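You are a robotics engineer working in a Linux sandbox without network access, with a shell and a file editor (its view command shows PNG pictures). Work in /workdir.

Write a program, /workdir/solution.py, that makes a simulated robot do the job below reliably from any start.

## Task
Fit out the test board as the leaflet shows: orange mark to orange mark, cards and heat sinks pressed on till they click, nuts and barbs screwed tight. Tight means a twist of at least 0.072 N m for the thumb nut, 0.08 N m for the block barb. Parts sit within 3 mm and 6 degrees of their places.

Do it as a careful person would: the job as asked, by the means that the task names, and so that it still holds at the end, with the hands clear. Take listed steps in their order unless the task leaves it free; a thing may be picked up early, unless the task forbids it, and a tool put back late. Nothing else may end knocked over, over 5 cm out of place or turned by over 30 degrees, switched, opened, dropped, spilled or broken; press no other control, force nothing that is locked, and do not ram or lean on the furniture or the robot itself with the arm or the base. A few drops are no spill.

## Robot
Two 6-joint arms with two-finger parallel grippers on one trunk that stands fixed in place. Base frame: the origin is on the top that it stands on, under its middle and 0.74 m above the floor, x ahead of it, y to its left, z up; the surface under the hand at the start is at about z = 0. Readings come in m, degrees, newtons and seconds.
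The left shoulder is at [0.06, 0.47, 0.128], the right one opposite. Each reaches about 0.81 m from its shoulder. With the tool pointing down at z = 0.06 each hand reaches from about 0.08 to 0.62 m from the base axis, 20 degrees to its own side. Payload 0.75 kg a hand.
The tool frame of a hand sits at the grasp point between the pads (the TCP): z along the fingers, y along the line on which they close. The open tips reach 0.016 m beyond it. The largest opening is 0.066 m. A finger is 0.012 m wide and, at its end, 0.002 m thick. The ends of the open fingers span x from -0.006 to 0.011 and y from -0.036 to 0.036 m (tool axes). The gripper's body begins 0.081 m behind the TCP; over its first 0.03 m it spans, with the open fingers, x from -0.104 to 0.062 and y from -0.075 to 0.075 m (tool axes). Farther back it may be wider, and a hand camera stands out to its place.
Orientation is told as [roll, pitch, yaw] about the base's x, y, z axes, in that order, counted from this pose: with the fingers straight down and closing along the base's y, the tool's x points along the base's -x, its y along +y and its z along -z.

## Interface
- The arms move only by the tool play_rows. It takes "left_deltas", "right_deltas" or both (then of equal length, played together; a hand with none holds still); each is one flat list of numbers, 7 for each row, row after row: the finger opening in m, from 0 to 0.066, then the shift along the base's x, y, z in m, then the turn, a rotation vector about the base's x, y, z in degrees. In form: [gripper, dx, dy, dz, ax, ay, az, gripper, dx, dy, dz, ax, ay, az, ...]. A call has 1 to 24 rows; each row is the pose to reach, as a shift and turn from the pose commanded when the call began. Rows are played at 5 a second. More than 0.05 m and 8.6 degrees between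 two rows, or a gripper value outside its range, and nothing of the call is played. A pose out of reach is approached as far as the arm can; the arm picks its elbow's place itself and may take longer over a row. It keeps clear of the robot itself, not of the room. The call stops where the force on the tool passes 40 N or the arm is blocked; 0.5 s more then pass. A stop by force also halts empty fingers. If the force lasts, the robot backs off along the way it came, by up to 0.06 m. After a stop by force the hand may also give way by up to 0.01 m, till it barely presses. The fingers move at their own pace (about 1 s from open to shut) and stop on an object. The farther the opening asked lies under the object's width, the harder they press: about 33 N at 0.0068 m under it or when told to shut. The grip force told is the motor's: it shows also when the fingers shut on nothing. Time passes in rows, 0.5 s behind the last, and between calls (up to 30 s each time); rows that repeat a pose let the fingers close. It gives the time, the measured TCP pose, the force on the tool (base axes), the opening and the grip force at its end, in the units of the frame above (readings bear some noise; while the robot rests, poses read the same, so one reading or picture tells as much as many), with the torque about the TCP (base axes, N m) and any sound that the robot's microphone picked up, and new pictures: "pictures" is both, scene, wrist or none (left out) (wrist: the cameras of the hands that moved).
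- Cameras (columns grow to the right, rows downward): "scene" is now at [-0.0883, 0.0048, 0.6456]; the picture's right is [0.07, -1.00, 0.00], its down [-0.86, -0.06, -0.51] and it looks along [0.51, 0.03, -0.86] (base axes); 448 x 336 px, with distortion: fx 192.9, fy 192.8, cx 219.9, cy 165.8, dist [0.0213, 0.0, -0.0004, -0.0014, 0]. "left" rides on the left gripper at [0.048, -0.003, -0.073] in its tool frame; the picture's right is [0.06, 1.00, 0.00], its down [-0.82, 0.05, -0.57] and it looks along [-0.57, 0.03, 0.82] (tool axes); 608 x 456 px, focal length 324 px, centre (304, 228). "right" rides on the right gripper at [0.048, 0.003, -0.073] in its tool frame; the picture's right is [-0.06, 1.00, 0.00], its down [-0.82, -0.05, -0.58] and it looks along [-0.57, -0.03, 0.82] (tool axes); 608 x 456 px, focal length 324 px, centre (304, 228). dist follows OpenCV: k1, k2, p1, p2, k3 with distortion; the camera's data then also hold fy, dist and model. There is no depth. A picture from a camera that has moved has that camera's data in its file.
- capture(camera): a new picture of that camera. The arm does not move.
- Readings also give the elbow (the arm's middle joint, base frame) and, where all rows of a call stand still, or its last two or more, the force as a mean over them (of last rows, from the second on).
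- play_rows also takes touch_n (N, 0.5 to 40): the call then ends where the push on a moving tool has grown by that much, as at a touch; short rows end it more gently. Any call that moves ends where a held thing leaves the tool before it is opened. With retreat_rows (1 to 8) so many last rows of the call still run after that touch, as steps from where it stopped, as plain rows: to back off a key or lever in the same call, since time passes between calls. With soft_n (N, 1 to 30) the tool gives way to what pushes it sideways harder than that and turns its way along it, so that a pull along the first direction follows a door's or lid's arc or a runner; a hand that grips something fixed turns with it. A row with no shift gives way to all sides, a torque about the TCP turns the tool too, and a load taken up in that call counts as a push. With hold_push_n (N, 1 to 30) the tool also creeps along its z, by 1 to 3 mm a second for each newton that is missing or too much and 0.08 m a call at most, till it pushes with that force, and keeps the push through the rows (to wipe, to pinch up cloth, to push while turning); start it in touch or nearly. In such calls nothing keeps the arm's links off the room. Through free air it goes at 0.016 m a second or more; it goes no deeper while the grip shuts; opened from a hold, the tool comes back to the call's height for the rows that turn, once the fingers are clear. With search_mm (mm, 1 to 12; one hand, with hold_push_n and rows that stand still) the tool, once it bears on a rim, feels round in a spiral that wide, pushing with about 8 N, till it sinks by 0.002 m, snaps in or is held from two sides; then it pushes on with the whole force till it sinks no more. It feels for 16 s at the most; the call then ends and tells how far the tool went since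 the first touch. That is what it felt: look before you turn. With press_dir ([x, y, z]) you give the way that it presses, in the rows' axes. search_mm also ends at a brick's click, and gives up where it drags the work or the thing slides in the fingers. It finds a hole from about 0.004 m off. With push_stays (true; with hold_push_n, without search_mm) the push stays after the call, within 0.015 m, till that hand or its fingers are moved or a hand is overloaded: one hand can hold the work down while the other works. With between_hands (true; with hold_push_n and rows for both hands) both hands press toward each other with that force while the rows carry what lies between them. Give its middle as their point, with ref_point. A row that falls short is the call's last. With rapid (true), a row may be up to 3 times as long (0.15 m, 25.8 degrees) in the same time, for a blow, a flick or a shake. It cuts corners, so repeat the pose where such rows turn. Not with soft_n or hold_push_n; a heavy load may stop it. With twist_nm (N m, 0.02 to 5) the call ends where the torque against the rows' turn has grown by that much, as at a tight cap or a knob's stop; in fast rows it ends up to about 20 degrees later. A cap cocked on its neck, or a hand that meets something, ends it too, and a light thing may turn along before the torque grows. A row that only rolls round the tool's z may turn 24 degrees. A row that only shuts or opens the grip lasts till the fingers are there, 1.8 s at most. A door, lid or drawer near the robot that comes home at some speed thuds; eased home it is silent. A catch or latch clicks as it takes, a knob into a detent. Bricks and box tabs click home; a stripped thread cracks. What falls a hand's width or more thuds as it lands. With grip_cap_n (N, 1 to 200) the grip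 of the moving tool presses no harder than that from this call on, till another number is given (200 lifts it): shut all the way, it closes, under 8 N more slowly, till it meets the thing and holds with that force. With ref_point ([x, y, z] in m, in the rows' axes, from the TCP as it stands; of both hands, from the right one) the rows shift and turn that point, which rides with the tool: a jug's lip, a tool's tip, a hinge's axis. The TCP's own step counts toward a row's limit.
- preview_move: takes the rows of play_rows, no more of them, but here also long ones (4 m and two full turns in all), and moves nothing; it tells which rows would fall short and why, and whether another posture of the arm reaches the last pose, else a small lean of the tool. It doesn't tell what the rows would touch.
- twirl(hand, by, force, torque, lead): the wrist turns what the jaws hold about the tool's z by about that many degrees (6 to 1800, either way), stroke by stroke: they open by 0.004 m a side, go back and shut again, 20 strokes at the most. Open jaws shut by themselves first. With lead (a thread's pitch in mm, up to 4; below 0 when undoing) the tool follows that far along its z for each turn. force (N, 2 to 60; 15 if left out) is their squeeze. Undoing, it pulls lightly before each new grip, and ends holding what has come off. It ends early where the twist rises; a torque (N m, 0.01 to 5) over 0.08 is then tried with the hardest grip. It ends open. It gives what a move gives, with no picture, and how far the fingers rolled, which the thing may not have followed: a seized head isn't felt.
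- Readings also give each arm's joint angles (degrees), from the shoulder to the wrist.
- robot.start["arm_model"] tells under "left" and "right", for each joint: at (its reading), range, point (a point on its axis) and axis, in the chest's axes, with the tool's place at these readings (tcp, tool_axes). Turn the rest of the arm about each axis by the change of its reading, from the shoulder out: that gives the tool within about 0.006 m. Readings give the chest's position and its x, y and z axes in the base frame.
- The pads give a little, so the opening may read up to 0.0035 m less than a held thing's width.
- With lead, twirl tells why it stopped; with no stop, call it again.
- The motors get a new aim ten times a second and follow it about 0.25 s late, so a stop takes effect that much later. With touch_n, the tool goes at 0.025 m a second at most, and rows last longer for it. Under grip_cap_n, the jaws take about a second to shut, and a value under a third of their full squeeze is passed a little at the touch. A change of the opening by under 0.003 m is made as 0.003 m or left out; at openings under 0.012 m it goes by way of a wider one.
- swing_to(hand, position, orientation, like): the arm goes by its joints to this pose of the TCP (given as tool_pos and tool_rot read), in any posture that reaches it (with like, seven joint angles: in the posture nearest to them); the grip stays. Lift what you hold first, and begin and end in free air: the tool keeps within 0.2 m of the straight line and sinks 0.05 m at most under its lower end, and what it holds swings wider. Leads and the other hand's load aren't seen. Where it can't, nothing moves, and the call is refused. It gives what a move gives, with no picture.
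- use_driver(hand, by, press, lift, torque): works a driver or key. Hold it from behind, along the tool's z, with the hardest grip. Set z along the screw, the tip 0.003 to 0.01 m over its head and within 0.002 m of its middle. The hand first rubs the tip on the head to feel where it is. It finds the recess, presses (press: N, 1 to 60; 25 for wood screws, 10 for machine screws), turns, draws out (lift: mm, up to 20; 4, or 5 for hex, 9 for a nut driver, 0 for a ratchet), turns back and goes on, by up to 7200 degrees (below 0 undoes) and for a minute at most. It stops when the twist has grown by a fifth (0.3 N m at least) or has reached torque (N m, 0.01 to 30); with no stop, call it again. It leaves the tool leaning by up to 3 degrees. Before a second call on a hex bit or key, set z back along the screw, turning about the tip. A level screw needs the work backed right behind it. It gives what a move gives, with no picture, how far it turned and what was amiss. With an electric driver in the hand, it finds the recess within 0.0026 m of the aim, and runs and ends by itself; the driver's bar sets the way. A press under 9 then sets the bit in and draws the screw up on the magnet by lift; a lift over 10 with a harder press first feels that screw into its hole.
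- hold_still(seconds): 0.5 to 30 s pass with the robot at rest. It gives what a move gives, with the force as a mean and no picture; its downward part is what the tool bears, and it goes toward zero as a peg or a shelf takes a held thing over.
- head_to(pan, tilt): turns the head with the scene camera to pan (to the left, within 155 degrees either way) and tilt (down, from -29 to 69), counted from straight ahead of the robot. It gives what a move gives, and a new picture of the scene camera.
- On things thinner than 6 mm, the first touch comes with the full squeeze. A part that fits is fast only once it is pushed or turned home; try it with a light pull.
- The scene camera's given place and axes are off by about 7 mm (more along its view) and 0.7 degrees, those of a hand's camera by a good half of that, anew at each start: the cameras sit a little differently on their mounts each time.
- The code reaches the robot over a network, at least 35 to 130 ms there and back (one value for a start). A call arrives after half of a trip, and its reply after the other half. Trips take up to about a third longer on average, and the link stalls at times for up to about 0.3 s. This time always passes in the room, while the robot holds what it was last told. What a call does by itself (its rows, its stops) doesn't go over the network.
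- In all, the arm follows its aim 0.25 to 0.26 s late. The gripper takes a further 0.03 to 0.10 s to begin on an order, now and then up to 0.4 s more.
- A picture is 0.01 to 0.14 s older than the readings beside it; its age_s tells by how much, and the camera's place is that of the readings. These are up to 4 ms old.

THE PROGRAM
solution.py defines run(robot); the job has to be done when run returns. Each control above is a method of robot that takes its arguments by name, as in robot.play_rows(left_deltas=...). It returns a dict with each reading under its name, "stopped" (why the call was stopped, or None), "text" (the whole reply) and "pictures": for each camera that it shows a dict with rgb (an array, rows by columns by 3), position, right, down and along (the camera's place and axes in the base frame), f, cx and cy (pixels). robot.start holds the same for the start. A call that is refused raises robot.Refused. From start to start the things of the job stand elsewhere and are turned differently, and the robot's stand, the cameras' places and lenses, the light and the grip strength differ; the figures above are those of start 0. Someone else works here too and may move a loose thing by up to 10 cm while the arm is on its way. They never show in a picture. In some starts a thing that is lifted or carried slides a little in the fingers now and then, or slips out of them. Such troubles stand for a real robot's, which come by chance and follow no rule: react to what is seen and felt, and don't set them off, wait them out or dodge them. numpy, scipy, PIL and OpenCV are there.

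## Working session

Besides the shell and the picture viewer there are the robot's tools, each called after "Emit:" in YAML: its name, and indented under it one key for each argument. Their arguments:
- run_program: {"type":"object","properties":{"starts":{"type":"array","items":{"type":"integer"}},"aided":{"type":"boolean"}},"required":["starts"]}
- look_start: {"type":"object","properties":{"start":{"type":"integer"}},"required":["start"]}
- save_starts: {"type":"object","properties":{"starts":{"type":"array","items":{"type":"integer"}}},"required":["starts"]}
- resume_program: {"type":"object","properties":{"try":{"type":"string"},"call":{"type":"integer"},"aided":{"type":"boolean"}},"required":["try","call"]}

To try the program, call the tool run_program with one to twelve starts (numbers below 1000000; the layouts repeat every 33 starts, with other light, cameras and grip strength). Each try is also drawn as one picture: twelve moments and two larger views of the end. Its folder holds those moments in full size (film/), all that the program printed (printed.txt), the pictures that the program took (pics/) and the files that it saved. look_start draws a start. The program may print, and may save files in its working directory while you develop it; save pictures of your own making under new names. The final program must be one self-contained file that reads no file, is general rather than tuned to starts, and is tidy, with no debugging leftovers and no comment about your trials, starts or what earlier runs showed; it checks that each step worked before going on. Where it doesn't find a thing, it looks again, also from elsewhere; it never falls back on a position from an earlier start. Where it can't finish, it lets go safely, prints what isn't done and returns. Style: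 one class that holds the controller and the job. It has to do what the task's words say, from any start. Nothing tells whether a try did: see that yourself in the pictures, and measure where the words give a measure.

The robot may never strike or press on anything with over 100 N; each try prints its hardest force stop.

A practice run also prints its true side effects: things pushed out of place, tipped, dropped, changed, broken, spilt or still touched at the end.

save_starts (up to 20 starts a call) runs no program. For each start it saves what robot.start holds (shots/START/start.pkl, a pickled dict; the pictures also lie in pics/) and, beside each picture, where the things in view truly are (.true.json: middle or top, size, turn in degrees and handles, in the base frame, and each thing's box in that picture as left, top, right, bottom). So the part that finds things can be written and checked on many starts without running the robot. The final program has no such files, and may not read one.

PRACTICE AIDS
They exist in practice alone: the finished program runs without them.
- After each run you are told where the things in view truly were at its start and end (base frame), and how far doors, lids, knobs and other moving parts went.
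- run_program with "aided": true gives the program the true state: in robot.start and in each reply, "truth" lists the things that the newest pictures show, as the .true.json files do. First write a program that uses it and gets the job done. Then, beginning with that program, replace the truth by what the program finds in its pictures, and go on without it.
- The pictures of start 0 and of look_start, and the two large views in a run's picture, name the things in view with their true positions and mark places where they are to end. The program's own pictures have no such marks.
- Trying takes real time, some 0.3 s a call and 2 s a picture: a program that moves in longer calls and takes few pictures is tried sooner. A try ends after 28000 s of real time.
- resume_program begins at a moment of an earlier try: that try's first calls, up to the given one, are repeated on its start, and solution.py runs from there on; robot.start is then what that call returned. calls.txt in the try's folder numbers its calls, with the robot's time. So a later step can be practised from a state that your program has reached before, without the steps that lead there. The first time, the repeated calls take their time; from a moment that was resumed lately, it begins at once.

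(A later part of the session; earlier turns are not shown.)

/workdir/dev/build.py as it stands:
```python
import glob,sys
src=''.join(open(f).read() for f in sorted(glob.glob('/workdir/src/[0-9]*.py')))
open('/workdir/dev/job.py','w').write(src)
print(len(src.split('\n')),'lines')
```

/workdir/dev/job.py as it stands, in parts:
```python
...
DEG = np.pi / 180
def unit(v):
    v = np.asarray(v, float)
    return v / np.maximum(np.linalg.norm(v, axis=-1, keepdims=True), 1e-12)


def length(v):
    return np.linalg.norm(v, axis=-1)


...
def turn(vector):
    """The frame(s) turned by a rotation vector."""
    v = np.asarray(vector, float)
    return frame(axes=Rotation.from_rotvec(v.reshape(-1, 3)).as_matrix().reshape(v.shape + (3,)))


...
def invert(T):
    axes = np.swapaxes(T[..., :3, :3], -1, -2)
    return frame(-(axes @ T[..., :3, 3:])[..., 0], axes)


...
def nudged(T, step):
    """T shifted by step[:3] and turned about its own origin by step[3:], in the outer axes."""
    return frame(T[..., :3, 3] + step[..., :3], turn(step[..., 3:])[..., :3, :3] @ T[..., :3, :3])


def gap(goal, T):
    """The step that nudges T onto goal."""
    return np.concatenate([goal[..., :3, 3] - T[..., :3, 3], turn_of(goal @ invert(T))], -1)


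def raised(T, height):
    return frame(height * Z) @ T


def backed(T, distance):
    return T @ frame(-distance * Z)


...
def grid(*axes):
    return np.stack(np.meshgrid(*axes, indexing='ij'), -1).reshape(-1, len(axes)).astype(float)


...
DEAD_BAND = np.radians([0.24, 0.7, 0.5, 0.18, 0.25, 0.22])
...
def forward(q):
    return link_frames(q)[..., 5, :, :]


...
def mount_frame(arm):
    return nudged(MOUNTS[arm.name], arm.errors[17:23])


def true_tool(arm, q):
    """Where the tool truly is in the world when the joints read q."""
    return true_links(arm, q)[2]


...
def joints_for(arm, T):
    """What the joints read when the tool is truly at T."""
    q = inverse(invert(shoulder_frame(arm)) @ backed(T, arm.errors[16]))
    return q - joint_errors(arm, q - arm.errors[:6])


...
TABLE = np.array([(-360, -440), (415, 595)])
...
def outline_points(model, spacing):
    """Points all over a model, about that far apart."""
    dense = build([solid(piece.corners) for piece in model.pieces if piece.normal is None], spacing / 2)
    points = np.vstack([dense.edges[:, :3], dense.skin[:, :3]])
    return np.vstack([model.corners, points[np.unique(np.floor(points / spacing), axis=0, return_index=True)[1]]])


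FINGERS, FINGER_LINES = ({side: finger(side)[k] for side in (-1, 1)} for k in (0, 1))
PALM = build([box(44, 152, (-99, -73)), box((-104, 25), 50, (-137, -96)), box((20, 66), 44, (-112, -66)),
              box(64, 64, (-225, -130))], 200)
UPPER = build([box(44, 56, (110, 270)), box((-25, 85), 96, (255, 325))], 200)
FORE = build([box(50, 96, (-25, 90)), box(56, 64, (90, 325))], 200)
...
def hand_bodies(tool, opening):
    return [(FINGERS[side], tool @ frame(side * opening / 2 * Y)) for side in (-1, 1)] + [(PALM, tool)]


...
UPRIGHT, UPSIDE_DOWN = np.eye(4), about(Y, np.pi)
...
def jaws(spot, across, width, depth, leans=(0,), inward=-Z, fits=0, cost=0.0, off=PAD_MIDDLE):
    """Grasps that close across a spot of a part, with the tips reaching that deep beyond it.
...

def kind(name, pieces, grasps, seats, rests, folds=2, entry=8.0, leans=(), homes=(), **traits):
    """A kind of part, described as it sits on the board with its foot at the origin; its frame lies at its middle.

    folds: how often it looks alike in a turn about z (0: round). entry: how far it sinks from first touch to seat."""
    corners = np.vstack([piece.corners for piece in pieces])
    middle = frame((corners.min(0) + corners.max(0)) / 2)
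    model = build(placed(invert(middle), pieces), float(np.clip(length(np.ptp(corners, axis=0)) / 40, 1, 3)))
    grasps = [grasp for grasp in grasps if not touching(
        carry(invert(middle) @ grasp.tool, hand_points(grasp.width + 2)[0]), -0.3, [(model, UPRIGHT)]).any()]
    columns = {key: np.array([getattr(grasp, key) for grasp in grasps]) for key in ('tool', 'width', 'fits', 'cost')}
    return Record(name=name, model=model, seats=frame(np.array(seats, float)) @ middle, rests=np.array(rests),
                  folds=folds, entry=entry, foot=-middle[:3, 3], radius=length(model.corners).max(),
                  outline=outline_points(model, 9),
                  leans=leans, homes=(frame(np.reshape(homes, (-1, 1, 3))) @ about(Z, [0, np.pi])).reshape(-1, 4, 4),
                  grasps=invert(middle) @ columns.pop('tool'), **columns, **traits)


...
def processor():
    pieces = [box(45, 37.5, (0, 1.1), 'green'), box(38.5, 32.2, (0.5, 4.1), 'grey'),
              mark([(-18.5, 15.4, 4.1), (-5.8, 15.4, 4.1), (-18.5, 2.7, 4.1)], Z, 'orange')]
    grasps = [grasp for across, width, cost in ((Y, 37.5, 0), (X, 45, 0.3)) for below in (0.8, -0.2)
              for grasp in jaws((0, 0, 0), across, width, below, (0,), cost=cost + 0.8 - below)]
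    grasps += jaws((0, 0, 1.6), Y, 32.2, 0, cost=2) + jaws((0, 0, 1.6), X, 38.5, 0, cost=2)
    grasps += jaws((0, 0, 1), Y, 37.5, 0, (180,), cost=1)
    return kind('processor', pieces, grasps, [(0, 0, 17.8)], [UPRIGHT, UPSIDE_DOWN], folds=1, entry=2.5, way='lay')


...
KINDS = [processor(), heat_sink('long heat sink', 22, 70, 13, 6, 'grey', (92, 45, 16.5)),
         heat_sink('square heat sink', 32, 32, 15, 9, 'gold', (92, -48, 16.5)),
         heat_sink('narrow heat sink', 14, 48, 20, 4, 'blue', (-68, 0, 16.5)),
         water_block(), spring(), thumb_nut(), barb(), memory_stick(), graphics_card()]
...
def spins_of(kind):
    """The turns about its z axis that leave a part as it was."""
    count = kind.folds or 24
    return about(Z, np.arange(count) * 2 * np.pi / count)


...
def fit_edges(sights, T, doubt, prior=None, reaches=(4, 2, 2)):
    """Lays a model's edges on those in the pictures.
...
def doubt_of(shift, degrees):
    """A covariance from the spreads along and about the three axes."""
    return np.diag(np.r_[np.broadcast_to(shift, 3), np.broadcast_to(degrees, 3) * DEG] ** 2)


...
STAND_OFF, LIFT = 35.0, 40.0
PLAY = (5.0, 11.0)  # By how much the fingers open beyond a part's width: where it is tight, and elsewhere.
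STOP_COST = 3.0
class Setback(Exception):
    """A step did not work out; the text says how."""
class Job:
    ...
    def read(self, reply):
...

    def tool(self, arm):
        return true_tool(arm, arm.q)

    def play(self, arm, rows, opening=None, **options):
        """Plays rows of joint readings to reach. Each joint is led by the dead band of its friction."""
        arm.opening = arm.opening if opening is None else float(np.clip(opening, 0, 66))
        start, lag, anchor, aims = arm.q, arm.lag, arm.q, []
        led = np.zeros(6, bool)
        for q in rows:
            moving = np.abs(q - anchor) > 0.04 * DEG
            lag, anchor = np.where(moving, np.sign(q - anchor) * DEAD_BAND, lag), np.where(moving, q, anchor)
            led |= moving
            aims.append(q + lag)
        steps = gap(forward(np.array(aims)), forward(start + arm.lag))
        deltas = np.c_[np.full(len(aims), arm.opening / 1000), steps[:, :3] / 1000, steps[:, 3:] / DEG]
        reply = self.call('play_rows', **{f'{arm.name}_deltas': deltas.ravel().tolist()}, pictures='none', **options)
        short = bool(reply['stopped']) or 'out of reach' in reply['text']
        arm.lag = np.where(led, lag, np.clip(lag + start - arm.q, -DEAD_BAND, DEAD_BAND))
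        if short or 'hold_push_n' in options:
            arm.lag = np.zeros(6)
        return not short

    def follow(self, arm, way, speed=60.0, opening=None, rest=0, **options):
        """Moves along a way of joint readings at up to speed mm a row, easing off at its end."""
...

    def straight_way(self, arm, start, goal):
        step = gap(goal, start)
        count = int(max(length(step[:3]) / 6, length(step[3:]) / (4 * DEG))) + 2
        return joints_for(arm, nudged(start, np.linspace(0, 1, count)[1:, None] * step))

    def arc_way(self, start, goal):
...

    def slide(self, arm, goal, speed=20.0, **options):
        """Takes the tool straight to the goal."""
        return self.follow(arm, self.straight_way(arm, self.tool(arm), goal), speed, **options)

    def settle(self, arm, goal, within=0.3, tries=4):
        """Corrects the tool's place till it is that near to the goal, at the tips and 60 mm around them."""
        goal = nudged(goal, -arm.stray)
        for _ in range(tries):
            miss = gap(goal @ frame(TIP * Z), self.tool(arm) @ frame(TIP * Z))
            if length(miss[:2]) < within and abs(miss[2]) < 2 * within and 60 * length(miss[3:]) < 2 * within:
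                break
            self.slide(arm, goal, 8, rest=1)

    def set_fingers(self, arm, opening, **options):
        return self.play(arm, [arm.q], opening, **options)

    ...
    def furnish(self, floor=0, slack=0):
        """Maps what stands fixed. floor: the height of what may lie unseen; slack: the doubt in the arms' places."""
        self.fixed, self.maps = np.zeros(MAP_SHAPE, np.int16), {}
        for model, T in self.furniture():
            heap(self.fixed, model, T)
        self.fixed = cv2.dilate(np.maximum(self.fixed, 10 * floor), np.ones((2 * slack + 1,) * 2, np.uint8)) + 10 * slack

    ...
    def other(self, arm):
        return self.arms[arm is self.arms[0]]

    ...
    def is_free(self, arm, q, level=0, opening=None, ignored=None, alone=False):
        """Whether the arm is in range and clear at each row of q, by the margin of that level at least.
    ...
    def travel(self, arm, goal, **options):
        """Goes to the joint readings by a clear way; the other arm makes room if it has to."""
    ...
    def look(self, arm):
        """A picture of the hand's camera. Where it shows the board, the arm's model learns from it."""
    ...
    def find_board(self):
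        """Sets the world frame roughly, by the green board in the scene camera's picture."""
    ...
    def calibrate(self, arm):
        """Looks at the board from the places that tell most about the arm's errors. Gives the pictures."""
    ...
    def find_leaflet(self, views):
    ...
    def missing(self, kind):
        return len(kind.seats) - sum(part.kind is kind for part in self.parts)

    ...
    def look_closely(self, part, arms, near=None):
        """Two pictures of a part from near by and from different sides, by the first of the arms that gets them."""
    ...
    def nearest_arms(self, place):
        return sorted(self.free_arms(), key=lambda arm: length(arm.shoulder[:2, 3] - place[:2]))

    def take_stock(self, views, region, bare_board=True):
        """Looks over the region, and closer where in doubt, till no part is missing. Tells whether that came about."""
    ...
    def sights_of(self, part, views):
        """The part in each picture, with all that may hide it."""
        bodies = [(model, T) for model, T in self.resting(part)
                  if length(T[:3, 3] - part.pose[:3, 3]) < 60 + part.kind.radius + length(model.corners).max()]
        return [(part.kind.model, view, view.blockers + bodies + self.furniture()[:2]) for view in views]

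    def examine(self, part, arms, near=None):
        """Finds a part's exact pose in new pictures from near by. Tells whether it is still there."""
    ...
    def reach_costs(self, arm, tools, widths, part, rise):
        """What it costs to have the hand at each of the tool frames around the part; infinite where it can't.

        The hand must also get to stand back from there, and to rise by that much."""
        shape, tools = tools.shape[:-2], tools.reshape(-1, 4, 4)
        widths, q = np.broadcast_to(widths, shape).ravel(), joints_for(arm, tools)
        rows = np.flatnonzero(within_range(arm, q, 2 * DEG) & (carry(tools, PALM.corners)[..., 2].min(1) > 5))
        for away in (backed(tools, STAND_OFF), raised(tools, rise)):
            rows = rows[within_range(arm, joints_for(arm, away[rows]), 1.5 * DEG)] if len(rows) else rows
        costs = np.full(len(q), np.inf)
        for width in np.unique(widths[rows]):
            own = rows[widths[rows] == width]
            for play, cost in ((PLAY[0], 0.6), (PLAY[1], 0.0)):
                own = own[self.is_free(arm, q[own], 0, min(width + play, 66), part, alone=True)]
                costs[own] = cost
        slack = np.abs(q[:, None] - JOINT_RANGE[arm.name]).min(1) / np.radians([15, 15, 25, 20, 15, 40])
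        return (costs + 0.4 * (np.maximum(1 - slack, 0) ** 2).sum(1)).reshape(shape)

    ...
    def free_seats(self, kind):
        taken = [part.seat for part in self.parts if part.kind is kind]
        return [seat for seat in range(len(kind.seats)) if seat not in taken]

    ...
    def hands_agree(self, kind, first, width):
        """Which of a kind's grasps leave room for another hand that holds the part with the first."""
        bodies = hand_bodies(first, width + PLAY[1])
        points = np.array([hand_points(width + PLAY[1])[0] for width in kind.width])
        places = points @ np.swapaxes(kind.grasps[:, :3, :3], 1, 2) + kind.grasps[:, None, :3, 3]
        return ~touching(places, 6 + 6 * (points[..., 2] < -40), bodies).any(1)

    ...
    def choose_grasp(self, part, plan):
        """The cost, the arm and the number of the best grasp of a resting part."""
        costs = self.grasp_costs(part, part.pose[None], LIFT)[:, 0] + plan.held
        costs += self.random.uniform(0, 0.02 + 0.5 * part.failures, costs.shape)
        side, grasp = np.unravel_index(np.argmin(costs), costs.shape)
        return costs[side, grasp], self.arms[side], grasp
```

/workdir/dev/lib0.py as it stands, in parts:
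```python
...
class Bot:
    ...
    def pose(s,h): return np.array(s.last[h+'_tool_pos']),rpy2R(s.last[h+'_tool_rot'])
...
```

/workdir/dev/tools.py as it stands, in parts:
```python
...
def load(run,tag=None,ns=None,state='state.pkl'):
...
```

```bash
cd /workdir && python3 - <<'E'
import re
def sub(f,a,b,n=1):
    s=open(f).read(); assert s.count(a)>=1,(f,a); open(f,'w').write(s.replace(a,b) if n==0 else s.replace(a,b,n))
f='src/60_robot.py'
sub(f,"""    def tool(self, arm):
        return true_tool(arm, arm.q)

    def play(self, arm, rows, opening=None, **options):
        \"\"\"Plays rows of joint readings to reach. Each joint is led by the dead band of its friction.\"\"\"""",
"""    def tool(self, arm):
        \"\"\"Where the tool is, by the arm's model and by what the last picture from near here made of it.\"\"\"
        return nudged(true_tool(arm, arm.q), arm.stray)

    def play(self, arm, rows, opening=None, touches=False, **options):
        \"\"\"Plays rows of joint readings to reach. Each joint is led by the dead band of its friction.

        touches: the tool may be held up short of the last row, and then bears on what it has met.\"\"\"""")
sub(f,"""        arm.lag = np.where(led, lag, np.clip(lag + start - arm.q, -DEAD_BAND, DEAD_BAND))
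""","""        arm.lag = aims[-1] - arm.q if touches else np.where(led, lag, np.clip(lag + start - arm.q, -DEAD_BAND, DEAD_BAND))
""")
sub(f,"""    def straight_way(self, arm, start, goal):
        step = gap(goal, start)
        count = int(max(length(step[:3]) / 6, length(step[3:]) / (4 * DEG))) + 2
        return joints_for(arm, nudged(start, np.linspace(0, 1, count)[1:, None] * step))
""","""    def straight_way(self, arm, start, goal):
        step = gap(goal, start)
        count = int(max(length(step[:3]) / 6, length(step[3:]) / (4 * DEG))) + 2
        return joints_for(arm, nudged(start, np.linspace(0, 1, count)[1:, None] * step - arm.stray))
""")
sub(f,"""    def slide(self, arm, goal, speed=20.0, **options):
        \"\"\"Takes the tool straight to the goal.\"\"\"
        return self.follow(arm, self.straight_way(arm, self.tool(arm), goal), speed, **options)
""","""    def slide(self, arm, *goals, speed=20.0, **options):
        \"\"\"Takes the tool straight to each of the goals in turn.\"\"\"
        way = [self.straight_way(arm, start, goal) for start, goal in zip((self.tool(arm), *goals), goals)]
        if not self.follow(arm, np.vstack(way), speed, **options) and self.reply['stopped']:
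            raise Setback(self.reply['stopped'])
""")
sub(f,"""        goal = nudged(goal, -arm.stray)
        for _""","""        for _""")
sub(f,"self.slide(arm, goal, 8, rest=1)","self.slide(arm, goal, speed=8, rest=1)")
sub(f,"""        return self.play(arm, [arm.q], opening, **options)""","""        return self.play(arm, [arm.q], opening, True, **options)""")
f='src/24_parts.py'
sub(f,"folds=2, entry=8.0, leans=(), homes=(), **traits):","folds=2, entry=8.0, leans=(), homes=(), squeeze=200, skim=0.0, **traits):")
sub(f,"entry: how far it sinks from first touch to seat.\"\"\"","entry: how far it sinks from first touch to seat.\n    skim: how far the fingertips may be meant to go into what it lies on; they then rest on that.\"\"\"")
sub(f,"outline=outline_points(model, 9),\n","outline=outline_points(model, 9), squeeze=squeeze, skim=skim,\n")
sub(f,"""    grasps = [grasp for across, width, cost in ((Y, 37.5, 0), (X, 45, 0.3)) for below in (0.8, -0.2)
              for grasp in jaws((0, 0, 0), across, width, below, (0,), cost=cost + 0.8 - below)]
    grasps += jaws((0, 0, 1.6), Y, 32.2, 0, cost=2) + jaws((0, 0, 1.6), X, 38.5, 0, cost=2)
""","""    grasps = jaws((0, 0, 0), Y, 37.5, 0.7) + jaws((0, 0, 0), X, 45, 0.7, cost=0.3)
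""")
sub(f,"folds=1, entry=2.5, way='lay')","folds=1, entry=2,\n                squeeze=10, skim=2.0, way='lay')")
f='src/75_plan.py'
sub(f,"shape, tools = tools.shape[:-2], tools.reshape(-1, 4, 4)","shape, tools = tools.shape[:-2], raised(tools.reshape(-1, 4, 4), part.kind.skim)")
E
cat > src/80_handle.py <<'E'

    # -------------------------------------------------------------------------- taking and putting down

    def opening_at(self, arm, tool, width, part):
        """How far the fingers can open around a part, with the tool there."""
        q, wide = joints_for(arm, raised(tool, part.kind.skim))[None], min(width + PLAY[1], 66)
        return wide if self.is_free(arm, q, 0, wide, part, alone=True)[0] else min(width + PLAY[0], 66)

    def holds(self, arm):
        return arm.load is not None and -4.5 < arm.width - arm.load.kind.width[arm.grasp] < 2

    def take(self, arm, part, grasp):
        """Takes a part from where it rests, or from the other hand."""
        kind, width, giver = part.kind, part.kind.width[grasp], self.other(arm)
        tool = part.pose @ kind.grasps[grasp]
        self.set_fingers(arm, self.opening_at(arm, tool, width, part))
        self.travel(arm, joints_for(arm, backed(tool, STAND_OFF)), rest=1)
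        seen, _, share = fit_edges(self.sights_of(part, [self.look(arm)]), part.seen, doubt_of(1, 40 / kind.radius),
                                   reaches=(8, 4, 2, 2))
        self.note('stand-off', part, gap(seen, part.seen), share)
        if share < 0.5 * part.share:
            raise Setback(f'the {kind.name} is not where it was')
        tool = nudged(tool, np.r_[gap(seen, part.seen)[:3] + part.seen[:3, 3] - part.pose[:3, 3], 0, 0, 0])
        self.slide(arm, backed(tool, 0.8 * STAND_OFF), backed(tool, 4), speed=12, rest=1)
        self.slide(arm, tool, speed=5, rest=1)
        miss = gap(tool, self.tool(arm))
        self.note('arrived', part, miss)
        if length(miss[:3]) > 3:
            raise Setback(f'the fingers do not get around the {kind.name}')
        self.settle(arm, tool, 0.5, 2)
        miss = gap(invert(self.tool(arm)) @ tool, UPRIGHT) * (1, 0, 1, 0, 1, 0)
        self.note('settled', part, miss)
        self.set_fingers(arm, 0, grip_cap_n=kind.squeeze)
        self.follow(arm, [arm.q], rest=2, touches=True)
        arm.load, arm.grasp, arm.grip = part, grasp, nudged(UPRIGHT, miss) @ invert(kind.grasps[grasp])
        self.note('closed', part, arm.width - width, arm.squeeze)
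        if not self.holds(arm):
            arm.load = None
            raise Setback(f'the fingers missed the {kind.name}')
        if giver.load is part:
            self.let_go(giver)
        else:
            self.slide(arm, raised(self.tool(arm), LIFT), speed=12, rest=1)
        arm.share = 0
        self.check_grip(arm)

    def check_grip(self, arm):
        """Takes a picture, and finds in it where the part lies in the hand."""
        kind, view = arm.load.kind, self.look(arm)
        if not self.holds(arm):
            raise Setback(f'the {kind.name} has slipped out')
        view = Record(**{**vars(view), 'pose': mount_frame(arm)})
        sights = [(kind.model, view, hand_bodies(UPRIGHT, kind.width[arm.grasp])[:2])]
        grip, _, share = fit_edges(sights, arm.grip, doubt_of((0.8, 0.3, 0.5), (1, 2, 1)), reaches=(6, 3, 2, 2))
        self.note('grip', arm.load, gap(grip, arm.grip), share, gap(grip, invert(kind.grasps[arm.grasp])))
        if share < max(0.8 * arm.share, 0.35):
            starts = nudged(arm.grip, grid((-3, 0, 3), [0], (-3, 0, 3, 6), [0], np.radians([-8, 0, 8]), [0]))
            fits = [fit_edges(sights, start, doubt_of((3, 0.3, 2), (1, 8, 1)), reaches=(8, 4, 2, 2)) for start in starts]
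            slid, _, better = max(fits, key=lambda fit: fit[2])
            self.note('slid?', arm.load, gap(slid, arm.grip), better)
            if better > 1.15 * share:
                grip, share = slid, better
        arm.grip, arm.share = grip, share

    def held_pose(self, arm):
        return self.tool(arm) @ arm.grip

    def let_go(self, arm):
        """Opens the fingers and draws the hand back."""
        part, tool = arm.load, self.tool(arm)
        opening = self.opening_at(arm, tool, part.kind.width[arm.grasp], part)
        part.pose, arm.load = self.held_pose(arm), None
        self.set_fingers(arm, opening)
        self.follow(arm, [arm.q], rest=1, touches=True)
        self.slide(arm, backed(tool, STAND_OFF), speed=10, rest=1)

    def put_down(self, arm, pose):
        part = arm.load
        self.travel(arm, joints_for(arm, raised(pose, LIFT) @ invert(arm.grip)), rest=1)
        self.check_grip(arm)
        tool = pose @ invert(arm.grip)
        self.slide(arm, raised(tool, 15), raised(tool, 4), speed=12, rest=1)
        self.slide(arm, raised(tool, -2.5), speed=4, rest=1, touches=True)
        self.note('put', part, gap(self.held_pose(arm), pose))
        self.let_go(arm)
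        part.pose = pose

    def hand_over(self, arm, plan, costs):
        """Passes the part to the other hand at the best meeting place (costs: places x its grasps) that suits both."""
        part, taker, now = arm.load, self.other(arm), arm.q
        for place, grasp in np.transpose(np.unravel_index(np.argsort(costs, None)[:200], costs.shape)):
            if not np.isfinite(costs[place, grasp]):
                break
            given, taken = plan.air[place] @ invert(arm.grip), plan.air[place] @ part.kind.grasps[grasp]
            clear = True
            for arm.q in joints_for(arm, np.array([backed(given, STAND_OFF), given])):
                clear &= self.is_free(taker, joints_for(taker, np.array([taken, backed(taken, STAND_OFF)])), 0,
                                      part.kind.width[grasp] + PLAY[1], part).all()
            goal, arm.q = arm.q, now
            if clear:
                self.travel(arm, goal, rest=1)
                self.check_grip(arm)
                part.pose = part.seen = self.held_pose(arm)
                part.share = 0.4
                return self.take(taker, part, grasp)
        raise Setback(f'the hands cannot pass the {part.kind.name}')

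    def move_on(self, arm, plan):
        """Takes the held part to its seat if the grip allows that, else to the best stop on the way there."""
        part, kind, side = arm.load, arm.load.kind, int(arm is self.arms[1])
        width, seats = kind.width[arm.grasp], self.free_seats(kind)
        poses = kind.seats[seats, None] @ spins_of(kind)
        costs = self.reach_costs(arm, poses @ invert(arm.grip), width, part, kind.entry + 25)
        if kind.way == 'screw':
            costs += np.abs(joints_for(arm, poses @ invert(arm.grip))[..., 5])
        if kind.fits[arm.grasp] and np.isfinite(costs).any():
            seat, spin = np.unravel_index(np.argmin(costs), costs.shape)
            return self.fit(arm, seats[seat], poses[seat, spin])
        plan = plan if len(plan.table) else self.plan(part, True)
        on_table = self.reach_costs(arm, plan.table @ invert(arm.grip), width, part, LIFT) + plan.from_table
        if len(plan.air):
            in_air = self.reach_costs(arm, plan.air @ invert(arm.grip), width, part, 0)[:, None] + plan.from_air[1 - side]
            in_air[:, ~self.hands_agree(kind, invert(arm.grip), width)] = np.inf
            if in_air.min() < on_table.min():
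                return self.hand_over(arm, plan, in_air)
        if not np.isfinite(on_table).any():
            raise Setback(f'no place for the {kind.name}')
        return self.put_down(arm, plan.table[np.argmin(on_table)])

    def pick_up(self, part):
        """Takes a resting part in the way that gets it fitted best. Gives the plan for that."""
        cost, arm, grasp, plan = self.best_grasp(part)
        near = joints_for(arm, part.pose @ part.kind.grasps[grasp]) if np.isfinite(cost) else None
        if not self.examine(part, [arm, self.other(arm)] if np.isfinite(cost) else self.nearest_arms(part.pose[:3, 3]), near):
            raise Setback(f'the {part.kind.name} is not where it was')
        cost, arm, grasp, plan = self.best_grasp(part)
        self.note('examined', part, part.share, part.score, gap(part.seen, part.pose), cost, arm.name, grasp)
        if not np.isfinite(cost):
            raise Setback(f'no grasp gets the {part.kind.name} fitted')
        self.take(arm, part, grasp)
        return plan

    def best_grasp(self, part):
        for thorough in (False, True):
            plan = self.plan(part, thorough)
            cost, arm, grasp = self.choose_grasp(part, plan)
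            if cost < STOP_COST:
                break
        return cost, arm, grasp, plan

    def holder(self, part):
        return next((arm for arm in self.arms if arm.load is part), None)

    def install(self, part):
        for _ in range(5):
            plan = self.pick_up(part)
            while self.holder(part):
                self.move_on(self.holder(part), plan)
            if part.seat is not None:
                return
        raise Setback(f'the {part.kind.name} does not get to its seat')

    def start_up(self):
        """Finds the board, the arms' errors, the leaflet and the parts."""
        self.find_board()
        views = []
        for arm in self.nearest_arms(np.zeros(2)):
            self.furnish(75, 30)
            views += self.calibrate(arm)
        views = [self.place_view(view) for view in views]
        self.find_leaflet(views)
        self.furnish(75)
        self.take_stock(views, TABLE)
        self.furnish()
E
cat > dev/x_base.py <<'E'
import sys,time,pickle,os,traceback,re; sys.path.insert(0,'/workdir/dev')
from job import *
np.set_printoptions(precision=2,suppress=True,linewidth=190)
KIND={k.name:k for k in KINDS}
def plain(bodies):
    names={id(m):n for n,m in dict(F1=FINGERS[1],F0=FINGERS[-1],PALM=PALM,FORE=FORE,UPPER=UPPER).items()}; names.update({id(k.model):k.name for k in KINDS})
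    return [(names[id(m)],T) for m,T in bodies]
def fmt(x):
    if isinstance(x,np.ndarray) and x.shape==(6,): return '[%.1f %.1f %.1f | %.1f %.1f %.1f]'%(*x[:3],*x[3:]/DEG)
    if isinstance(x,np.ndarray): return str(x.round(1))
    return '%.2f'%x if isinstance(x,(float,np.floating)) else str(x)
class Logged(Job):
    def __init__(s,robot):
        sys.stdout=open('out.txt','w',buffering=1); os.makedirs('w',exist_ok=True)
        s.n=0; s.tag=''; s.things={}; s.moves=[]; s.views=[]; s.t0=time.time(); super().__init__(robot); s.heed(robot.start)
        s.start_no=int(re.search(r'start(\d+)',os.getcwd()).group(1))
    def heed(s,r):
        s.truth=r.get('truth') or []
        for t in s.truth:
            c=np.array(t['centre'])*1000
            for k in list(s.things):
                if k[0]==t['name'] and length(c-k[1:])<5: del s.things[k]
            s.things[(t['name'],*c)]=t
    def shift(s): return np.r_[np.round((s.base[:2,3]-(-303,-25))/50)*50+(-303,-25),0]
    def true_near(s,part,place=None):
        place=part.pose[:3,3] if place is None else place
        c=[(np.array(t['centre'])*1000+s.shift(),t) for t in s.truth if t['name']==part.kind.name]
        if not c: return ''
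        p,t=min(c,key=lambda c:length(c[0]-place)); return 'true %s yaw %s tilt %s'%(p.round(),t.get('yaw'),t.get('tilt'))
    def note(s,what,part,*a):
        print('%4d'%s.n,what,*[fmt(x) for x in a], ('%s at %s up %s %s'%(part.kind.name,part.pose[:3,3].round(1),part.pose[2,:3].round(2),s.true_near(part))) if what in('examined','verified') else '')
    def call(s,control,**a):
        r=super().call(control,**a); s.n+=1; s.heed(r)
        extra=[l for l in r['text'].split('\n') if l and not l.startswith(('t:','left_','right_','chest','head pan','left joints','right joints','truth'))]
        if control not in('capture','head_to') and extra: print('    ',s.n,control,'|'.join(extra)[:420],'| stopped:' if r.get('stopped') else '',r.get('stopped') or '')
        return r
    def play(s,arm,rows,opening=None,touches=False,**o):
        q0,l0=arm.q,arm.lag; ok=super().play(arm,rows,opening,touches,**o); s.moves.append((s.n,arm.name,q0,l0,np.array(rows),arm.q,arm.lag,arm.force,ok,{**o,'touches':touches})); return ok
    def shoot(s,cam):
        v=super().shoot(cam); v.n=s.n; cv2.imwrite('w/%03d.png'%s.n,v.rgb[:,:,::-1]); return v
    def place_view(s,v):
        v=super().place_view(v); a=v.arm
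        if not hasattr(v,'tag'): v.tag,v.truth=s.tag,s.truth
        pickle.dump(dict(n=v.n,tag=v.tag,arm=a.name,q=v.q,pose=v.pose,tool=v.tool,width=v.width,f=v.f,fix=v.fix,truth=v.truth,blockers=plain(v.blockers),cover=plain(v.cover),
            mount=mount_frame(a),load=a.load and (a.load.kind.name,a.grasp,a.grip),parts=[(p.kind.name,p.pose,p.seat) for p in s.parts]),open('w/%03d.pkl'%v.n,'wb'))
        return v
    def save(s,name='state.pkl'):
        ix=lambda p:None if p is None else [i for i,q in enumerate(s.parts) if q is p][0]
        pickle.dump(dict(n=s.n,arms=[{**vars(a),'load':ix(a.load)} for a in s.arms],base=s.base,moves=s.moves if name=='state.pkl' else [],things=s.things,leaflet=s.leaflet,blanks=[(k.name,p) for k,p in s.blanks],
            parts=[{**{k:v for k,v in vars(p).items() if k!='views'},'kind':p.kind.name} for p in s.parts]),open(name,'wb'))
        print('saved',name,s.n,'calls',round(time.time()-s.t0),'s real',round(time.process_time(),1),'s cpu, t',s.reply.get('t'))
    def mark(s): s.save('w/at%d.pk'%s.n)
    def restore(s,name):
        st=pickle.load(open(name,'rb')); s.parts=[Record(**{**p,'kind':KIND[p['kind']]}) for p in st['parts']]
        s.arms=[Record(**{**a,'load':None if a['load'] is None else s.parts[a['load']]}) for a in st['arms']]
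        s.base,s.leaflet,s.n=st['base'],st['leaflet'],st['n']; s.blanks=[(KIND[k],p) for k,p in st['blanks']]; s.furnish(); s.read(s.robot.start)
E
cat > solution.py <<'E'
import sys; sys.path.insert(0,'/workdir/dev')
from x_base import *
class J(Logged):
    def state(s,what,arm,pose): s.note(what,arm.load,gap(s.held_pose(arm),pose),'F',arm.force,'w %.1f'%arm.width)
    def peek(s,arm,pose,what='peek'):
        g,st,sh,e,n=arm.grip,arm.stray,arm.share,arm.errors.copy(),len(arm.sightings)
        s.check_grip(arm); s.state(what+' seen',arm,pose); print('      ',s.true_near(arm.load,pose[:3,3]),'stray change',fmt(arm.stray-st))
        arm.grip,arm.stray,arm.share,arm.errors=g,st,sh,e; del arm.sightings[n:]
    def down(s,arm):
        T=s.tool(arm); return unit(np.diff(forward(joints_for(arm,np.array([T,raised(T,-10)])))[:,:3,3],axis=0)[0]).tolist()
    def fit(s,arm,seat,pose):
        part=arm.load; kind=part.kind; at=lambda h:raised(pose,h)@invert(arm.grip); s.tag='fit'
        s.travel(arm,joints_for(arm,at(kind.entry+25)))
        for k in range(3):
            s.slide(arm,at(kind.entry+9),speed=8,rest=1); s.check_grip(arm); s.state('hover',arm,pose); print('      stray',fmt(arm.stray))
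            s.slide(arm,at(kind.entry+4),speed=4,rest=1); s.state('lower',arm,pose)
            s.settle(arm,at(kind.entry+3),0.25,4); s.state('settled',arm,pose); s.mark()
            s.slide(arm,at(kind.entry-4),speed=2,rest=1,touches=True); s.state('probe',arm,pose)
            h=gap(s.held_pose(arm),pose)[2]
            if h<kind.entry-2 or kind.entry<6: break
            s.peek(arm,pose)
            if k==1:
                s.play(arm,[arm.q]*3,hold_push_n=8,search_mm=3,press_dir=s.down(arm)); s.state('searched',arm,pose); break
        if kind.entry>6:
            s.slide(arm,at(-3),speed=3,rest=1,touches=True); s.state('down',arm,pose)
        s.peek(arm,pose)
        if kind.way=='press':
            for F in (12,22,30):
                s.play(arm,[arm.q]*20,hold_push_n=F,press_dir=s.down(arm)); s.state('pressed %d'%F,arm,pose); click='click' in s.reply['text']; s.peek(arm,pose)
                if click: break
        if kind.way=='screw':
            s.play(arm,[arm.q]*8,hold_push_n=4,press_dir=s.down(arm)); s.state('pressed',arm,pose); s.mark()
            for k in range(5):
                r=s.call('twirl',hand=arm.name,by=360 if k==0 else 1080,lead=kind.pitch,torque=0.12); s.state('twirled',arm,pose); arm.lag=np.zeros(6); arm.opening=arm.width
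                v=s.look(arm); print('      ',s.true_near(part,pose[:3,3]),{k:v for k,v in r.items() if k not in('text','pictures','truth') and not k.startswith(('left','right','chest'))})
                if r['stopped'] or 'twist' in r['text']: break
        s.let_go(arm); part.pose=pose; part.seat=seat; s.tag='verify'
        views=[s.look(arm)]+s.look_closely(part,[arm])
        T,_,sh=fit_edges(s.sights_of(part,views),pose,doubt_of((1.5,1.5,4),3),reaches=(12,6,3,2,2)); s.note('verified',part,gap(T,pose),sh)
def run(robot):
    j=J(robot)
    try:
        j.start_up(); j.mark(); print([(k.name,j.missing(k)) for k in KINDS if j.missing(k)])
        todo={0:[0,4,5,5,6,6,7],7:[0,4,5,6,7,7],4:[1,2,3,8,8,9],12:[9,8,3,2,1],1:[0,4,7,5,6],10:[8,1,2,3,9]}[j.start_no]
        for k in todo:
            kind=KINDS[k]; parts=[p for p in j.parts if p.kind is kind and p.seat is None]
            if not parts: continue
            part=min(parts,key=lambda p:j.choose_grasp(p,j.plan(p,False))[0]); print('=====',kind.name); j.tag='pick'
            try: j.install(part)
            except Setback as e:
                print('SETBACK',e)
                for a in j.arms:
                    if a.load is not None: j.let_go(a)
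                    else: j.set_fingers(a,max(a.width,30)); j.slide(a,backed(j.tool(a),35))
            j.mark()
    except Exception: print(traceback.format_exc())
    finally: j.save()
E
python3 dev/build.py && python3 -c "
import sys; sys.path.insert(0,'dev'); import x_base"
```

```text
1877 lines
```

Emit:
run_program:
  starts: [0,7,4,12,1,10]
  aided: true

```text
start 0: the program ran to its end; ended at 775 s after 371 calls; force stops 0; side effects: none; picture: runs/014_start0/film.png
truly, at the start (base frame, m): processor middle [0.243, -0.183, 0.016], turned 0.0 degrees; water block middle [0.416, -0.236, 0.014], turned -174.0 degrees; mounting spring middle [0.43, -0.151, 0.009], turned -143.0 degrees; narrow heat sink middle [0.298, 0.428, 0.007], turned 167.0 degrees; long heat sink middle [0.055, 0.15, 0.007], turned 35.0 degrees; square heat sink middle [0.487, 0.466, 0.008], turned -48.0 degrees; thumb nut middle [0.193, 0.047, 0.008], turned 87.0 degrees; thumb nut middle [0.136, -0.098, 0.008], turned 3.0 degrees; thumb nut middle [0.068, -0.311, 0.008], turned -9.0 degrees; thumb nut middle [0.069, -0.225, 0.008], turned 89.0 degrees; block barb middle [0.317, -0.274, 0.014], turned -47.0 degrees; block barb middle [0.564, -0.176, 0.01], turned 1.0 degrees; memory stick middle [0.295, 0.308, 0.022], turned -90.0 degrees; memory stick middle [0.295, 0.276, 0.022], turned -90.0 degrees; memory stick middle [0.295, 0.244, 0.022], turned 90.0 degrees; memory stick middle [0.295, 0.212, 0.022], turned -90.0 degrees
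truly, at the end (base frame, m): processor middle [0.24, -0.183, 0.016], turned 0.0 degrees; water block middle [0.302, 0.025, 0.036], turned -90.0 degrees; narrow heat sink middle [0.298, 0.428, 0.007], turned 167.0 degrees; long heat sink middle [0.055, 0.15, 0.007], turned 35.0 degrees; square heat sink middle [0.487, 0.466, 0.008], turned -48.0 degrees; thumb nut middle [0.193, 0.047, 0.008], turned 87.0 degrees; thumb nut middle [0.259, -0.015, 0.055], turned 78.0 degrees; thumb nut middle [0.068, -0.311, 0.008], turned -9.0 degrees; thumb nut middle [0.347, -0.015, 0.059], turned -26.0 degrees; block barb middle [0.317, -0.274, 0.014], turned -47.0 degrees; block barb middle [0.564, -0.176, 0.01], turned 1.0 degrees; memory stick middle [0.295, 0.308, 0.022], turned -90.0 degrees; memory stick middle [0.295, 0.276, 0.022], turned -90.0 degrees; memory stick middle [0.295, 0.244, 0.022], turned 90.0 degrees; memory stick middle [0.295, 0.212, 0.022], turned -90.0 degrees; graphics card middle [0.499, 0.262, 0.008], turned -87.0 degrees

start 7: the program ran to its end; ended at 726 s after 327 calls; force stops 0; side effects: none; picture: runs/014_start7/film.png
truly, at the start (base frame, m): processor middle [0.233, -0.205, 0.011], turned 3.0 degrees; water block middle [0.377, -0.214, 0.014], turned 63.0 degrees; mounting spring middle [0.025, -0.341, 0.009], turned 92.0 degrees; mounting spring middle [0.286, -0.136, 0.009], turned -168.0 degrees; narrow heat sink middle [0.113, 0.265, 0.007], turned -97.0 degrees; long heat sink middle [0.036, 0.261, 0.007], turned -38.0 degrees; square heat sink middle [0.315, 0.372, 0.008], turned 62.0 degrees; thumb nut middle [0.061, -0.047, 0.008], turned -161.0 degrees; thumb nut middle [0.132, -0.263, 0.008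], turned -22.0 degrees; thumb nut middle [0.045, -0.193, 0.008], turned -109.0 degrees; thumb nut middle [0.232, -0.109, 0.013], turned -165.0 degrees; block barb middle [0.383, -0.129, 0.01], turned -111.0 degrees; block barb middle [0.094, -0.114, 0.01], turned -59.0 degrees; memory stick middle [0.245, 0.308, 0.022], turned -90.0 degrees; memory stick middle [0.245, 0.276, 0.022], turned -90.0 degrees; memory stick middle [0.245, 0.244, 0.022], turned 90.0 degrees
truly, at the end (base frame, m): processor middle [0.256, 0.025, 0.021], turned -91.0 degrees; water block middle [0.253, 0.024, 0.038], turned 90.0 degrees; mounting spring middle [0.025, -0.341, 0.009], turned 92.0 degrees; mounting spring middle [0.124, -0.016, 0.009], turned -105.0 degrees; mounting spring middle [0.113, -0.063, 0.009], turned 96.0 degrees; mounting spring middle [0.297, -0.016, 0.041], turned 0.0 degrees; narrow heat sink middle [0.113, 0.265, 0.007], turned -97.0 degrees; long heat sink middle [0.036, 0.261, 0.007], turned -38.0 degrees; square heat sink middle [0.315, 0.372, 0.008], turned 62.0 degrees; thumb nut middle [0.061, -0.047, 0.008], turned -161.0 degrees; thumb nut middle [0.132, -0.263, 0.008], turned -22.0 degrees; thumb nut middle [0.045, -0.193, 0.008], turned -109.0 degrees; thumb nut middle [0.297, -0.015, 0.058], turned 173.0 degrees; block barb middle [0.252, 0.002, 0.061], turned -109.0 degrees; block barb middle [0.094, -0.114, 0.01], turned -59.0 degrees; memory stick middle [0.245, 0.308, 0.022], turned -90.0 degrees

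start 4: the program ran to its end; ended at 506 s after 350 calls; force stops 2, the hardest at 42 N; side effects: none; picture: runs/014_start4/film.png
truly, at the start (base frame, m): processor middle [0.281, -0.18, 0.014], turned -18.0 degrees; water block middle [0.457, -0.202, 0.014], turned 100.0 degrees; narrow heat sink middle [0.245, 0.508, 0.007], turned 52.0 degrees; long heat sink middle [0.348, 0.469, 0.007], turned 133.0 degrees; square heat sink middle [0.105, 0.261, 0.008], turned -66.0 degrees; thumb nut middle [0.163, -0.104, 0.008], turned -95.0 degrees; thumb nut middle [0.144, 0.03, 0.008], turned -61.0 degrees; thumb nut middle [0.485, -0.065, 0.008], turned 0.0 degrees; block barb middle [0.425, -0.132, 0.01], turned -129.0 degrees; block barb middle [0.267, -0.312, 0.014], turned 149.0 degrees; memory stick middle [0.295, 0.308, 0.022], turned -90.0 degrees; memory stick middle [0.295, 0.276, 0.022], turned -90.0 degrees; memory stick middle [0.295, 0.244, 0.022], turned 90.0 degrees; memory stick middle [0.295, 0.212, 0.022], turned -90.0 degrees; graphics card middle [0.427, 0.285, 0.036], turned -90.0 degrees; leaflet middle [0.62, 0.091, 0.133], turned -92.0 degrees
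truly, at the end (base frame, m): processor middle [0.281, -0.18, 0.014], turned -18.0 degrees; water block middle [0.457, -0.202, 0.014], turned 100.0 degrees; narrow heat sink middle [0.235, 0.025, 0.027], turned -90.0 degrees; long heat sink middle [0.348, 0.469, 0.007], turned 133.0 degrees; square heat sink middle [0.395, -0.023, 0.024], turned 90.0 degrees; thumb nut middle [0.166, 0.102, 0.008], turned 94.0 degrees; thumb nut middle [0.485, -0.065, 0.008], turned 0.0 degrees; block barb middle [0.425, -0.132, 0.01], turned -129.0 degrees; block barb middle [0.267, -0.312, 0.014], turned 149.0 degrees; memory stick middle [0.295, 0.308, 0.022], turned -90.0 degrees; memory stick middle [0.303, 0.101, 0.035], turned -90.0 degrees; memory stick middle [0.303, 0.127, 0.035], turned -90.0 degrees; memory stick middle [0.295, 0.212, 0.022], turned -90.0 degrees; graphics card middle [0.418, 0.282, 0.045], turned -93.0 degrees; gold bent tube middle [0.323, -0.541, 0.041], turned -27.0 degrees; green bent tube middle [0.331, -0.493, 0.04], turned -18.0 degrees

start 12: the program ran to its end; ended at 423 s after 278 calls; force stops 0; side effects: none; picture: runs/014_start12/film.png
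truly, at the start (base frame, m): processor middle [0.243, -0.224, 0.01], turned 13.0 degrees; water block middle [0.446, -0.198, 0.014], turned -73.0 degrees; mounting spring middle [0.376, -0.314, 0.009], turned -144.0 degrees; mounting spring middle [0.071, -0.203, 0.009], turned 88.0 degrees; mounting spring middle [0.152, -0.153, 0.009], turned -159.0 degrees; mounting spring middle [0.457, -0.049, 0.014], turned -33.0 degrees; narrow heat sink middle [0.215, 0.524, 0.007], turned -95.0 degrees; long heat sink middle [0.403, 0.428, 0.007], turned 29.0 degrees; square heat sink middle [0.282, 0.385, 0.008], turned 8.0 degrees; thumb nut middle [0.168, -0.118, 0.008], turned 7.0 degrees; thumb nut middle [0.489, -0.307, 0.008], turned -23.0 degrees; thumb nut middle [0.133, 0.061, 0.008], turned 37.0 degrees; thumb nut middle [0.309, -0.131, 0.008], turned -153.0 degrees; block barb middle [0.161, -0.063, 0.01], turned 64.0 degrees; block barb middle [0.166, -0.311, 0.01], turned -109.0 degrees; memory stick middle [0.295, 0.308, 0.022], turned -90.0 degrees
truly, at the end (base frame, m): processor middle [0.243, -0.224, 0.01], turned 13.0 degrees; water block middle [0.446, -0.198, 0.014], turned -73.0 degrees; mounting spring middle [0.071, -0.203, 0.009], turned 88.0 degrees; mounting spring middle [0.152, -0.153, 0.009], turned -159.0 degrees; narrow heat sink middle [0.219, 0.426, 0.007], turned 154.0 degrees; long heat sink middle [0.403, 0.428, 0.007], turned 29.0 degrees; square heat sink middle [0.318, 0.456, 0.008], turned 23.0 degrees; thumb nut middle [0.168, -0.118, 0.008], turned 7.0 degrees; thumb nut middle [0.489, -0.307, 0.008], turned -23.0 degrees; thumb nut middle [0.133, 0.061, 0.008], turned 37.0 degrees; thumb nut middle [0.309, -0.131,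 0.008], turned -153.0 degrees; block barb middle [0.161, -0.063, 0.01], turned 64.0 degrees; block barb middle [0.166, -0.311, 0.01], turned -109.0 degrees; memory stick middle [0.295, 0.308, 0.022], turned -90.0 degrees; memory stick middle [0.303, 0.103, 0.035], turned -90.0 degrees; memory stick middle [0.295, 0.244, 0.022], turned 90.0 degrees

start 1: the program ran to its end; ended at 762 s after 342 calls; force stops 0; side effects: none; picture: runs/014_start1/film.png
truly, at the start (base frame, m): processor middle [0.242, -0.209, 0.012], turned 0.0 degrees; water block middle [0.438, -0.254, 0.014], turned 152.0 degrees; mounting spring middle [0.329, -0.236, 0.013], turned -124.0 degrees; mounting spring middle [0.462, -0.139, 0.009], turned 139.0 degrees; narrow heat sink middle [0.12, 0.072, 0.007], turned 43.0 degrees; long heat sink middle [0.176, 0.358, 0.007], turned 162.0 degrees; square heat sink middle [0.498, 0.442, 0.008], turned -74.0 degrees; thumb nut middle [0.481, -0.068, 0.008], turned 85.0 degrees; thumb nut middle [0.17, -0.122, 0.008], turned 155.0 degrees; thumb nut middle [0.212, -0.102, 0.013], turned -111.0 degrees; thumb nut middle [0.036, -0.138, 0.008], turned 23.0 degrees; block barb middle [0.145, -0.054, 0.01], turned -110.0 degrees; block barb middle [0.378, -0.144, 0.01], turned -125.0 degrees; memory stick middle [0.295, 0.308, 0.022], turned -90.0 degrees; memory stick middle [0.295, 0.276, 0.022], turned -90.0 degrees; memory stick middle [0.295, 0.244, 0.022], turned 90.0 degrees
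truly, at the end (base frame, m): processor middle [0.241, -0.214, 0.015], turned 0.0 degrees; water block middle [0.303, 0.026, 0.036], turned 90.0 degrees; mounting spring middle [0.329, -0.236, 0.013], turned -124.0 degrees; mounting spring middle [0.153, 0.0, 0.009], turned 81.0 degrees; mounting spring middle [0.347, -0.015, 0.039], turned 133.0 degrees; mounting spring middle [0.139, -0.198, 0.009], turned 6.0 degrees; narrow heat sink middle [0.12, 0.072, 0.007], turned 43.0 degrees; long heat sink middle [0.176, 0.358, 0.007], turned 162.0 degrees; square heat sink middle [0.498, 0.442, 0.008], turned -74.0 degrees; thumb nut middle [0.481, -0.068, 0.008], turned 85.0 degrees; thumb nut middle [0.17, -0.122, 0.008], turned 155.0 degrees; thumb nut middle [0.347, -0.015, 0.059], turned 67.0 degrees; thumb nut middle [0.036, -0.138, 0.008], turned 23.0 degrees; block barb middle [0.303, 0.004, 0.062], turned 60.0 degrees; block barb middle [0.378, -0.144, 0.01], turned -125.0 degrees; memory stick middle [0.295, 0.308, 0.022], turned -90.0 degrees

start 10: the program ran to its end; ended at 331 s after 218 calls; force stops 1, the hardest at 43 N; side effects: none; picture: runs/014_start10/film.png
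truly, at the start (base frame, m): processor middle [0.242, -0.125, 0.016], turned -1.0 degrees; water block middle [0.445, -0.131, 0.014], turned 30.0 degrees; mounting spring middle [0.294, -0.266, 0.013], turned -17.0 degrees; narrow heat sink middle [0.091, 0.084, 0.007], turned -89.0 degrees; long heat sink middle [0.296, 0.553, 0.007], turned 40.0 degrees; square heat sink middle [0.515, 0.362, 0.008], turned -132.0 degrees; thumb nut middle [0.161, 0.004, 0.008], turned 54.0 degrees; thumb nut middle [0.478, 0.203, 0.008], turned 122.0 degrees; thumb nut middle [0.318, -0.194, 0.012], turned 56.0 degrees; thumb nut middle [0.13, -0.181, 0.008], turned 154.0 degrees; block barb middle [0.144, 0.079, 0.01], turned -150.0 degrees; block barb middle [0.103, -0.004, 0.01], turned -22.0 degrees; memory stick middle [0.295, 0.358, 0.022], turned -90.0 degrees; memory stick middle [0.295, 0.326, 0.022], turned -90.0 degrees; memory stick middle [0.295, 0.294, 0.022], turned 90.0 degrees; memory stick middle [0.295, 0.262, 0.022], turned -90.0 degrees
truly, at the end (base frame, m): processor middle [0.242, -0.125, 0.016], turned -1.0 degrees; water block middle [0.445, -0.131, 0.014], turned 30.0 degrees; narrow heat sink middle [0.091, 0.084, 0.007], turned -89.0 degrees; long heat sink middle [0.296, 0.553, 0.007], turned 40.0 degrees; square heat sink middle [0.581, 0.352, 0.008], turned -136.0 degrees; thumb nut middle [0.161, 0.004, 0.008], turned 54.0 degrees; thumb nut middle [0.478, 0.203, 0.008], turned 122.0 degrees; thumb nut middle [0.13, -0.181, 0.008], turned 154.0 degrees; block barb middle [0.144, 0.079, 0.01], turned -150.0 degrees; block barb middle [0.103, -0.004, 0.01], turned -22.0 degrees; memory stick middle [0.295, 0.358, 0.022], turned -90.0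 degrees; memory stick middle [0.295, 0.326, 0.022], turned -90.0 degrees; memory stick middle [0.295, 0.294, 0.022], turned 90.0 degrees; memory stick middle [0.303, 0.152, 0.035], turned -90.0 degrees; graphics card middle [0.429, 0.085, 0.049], turned -90.0 degrees; leaflet middle [0.632, 0.1, 0.133], turned -90.0 degrees
```

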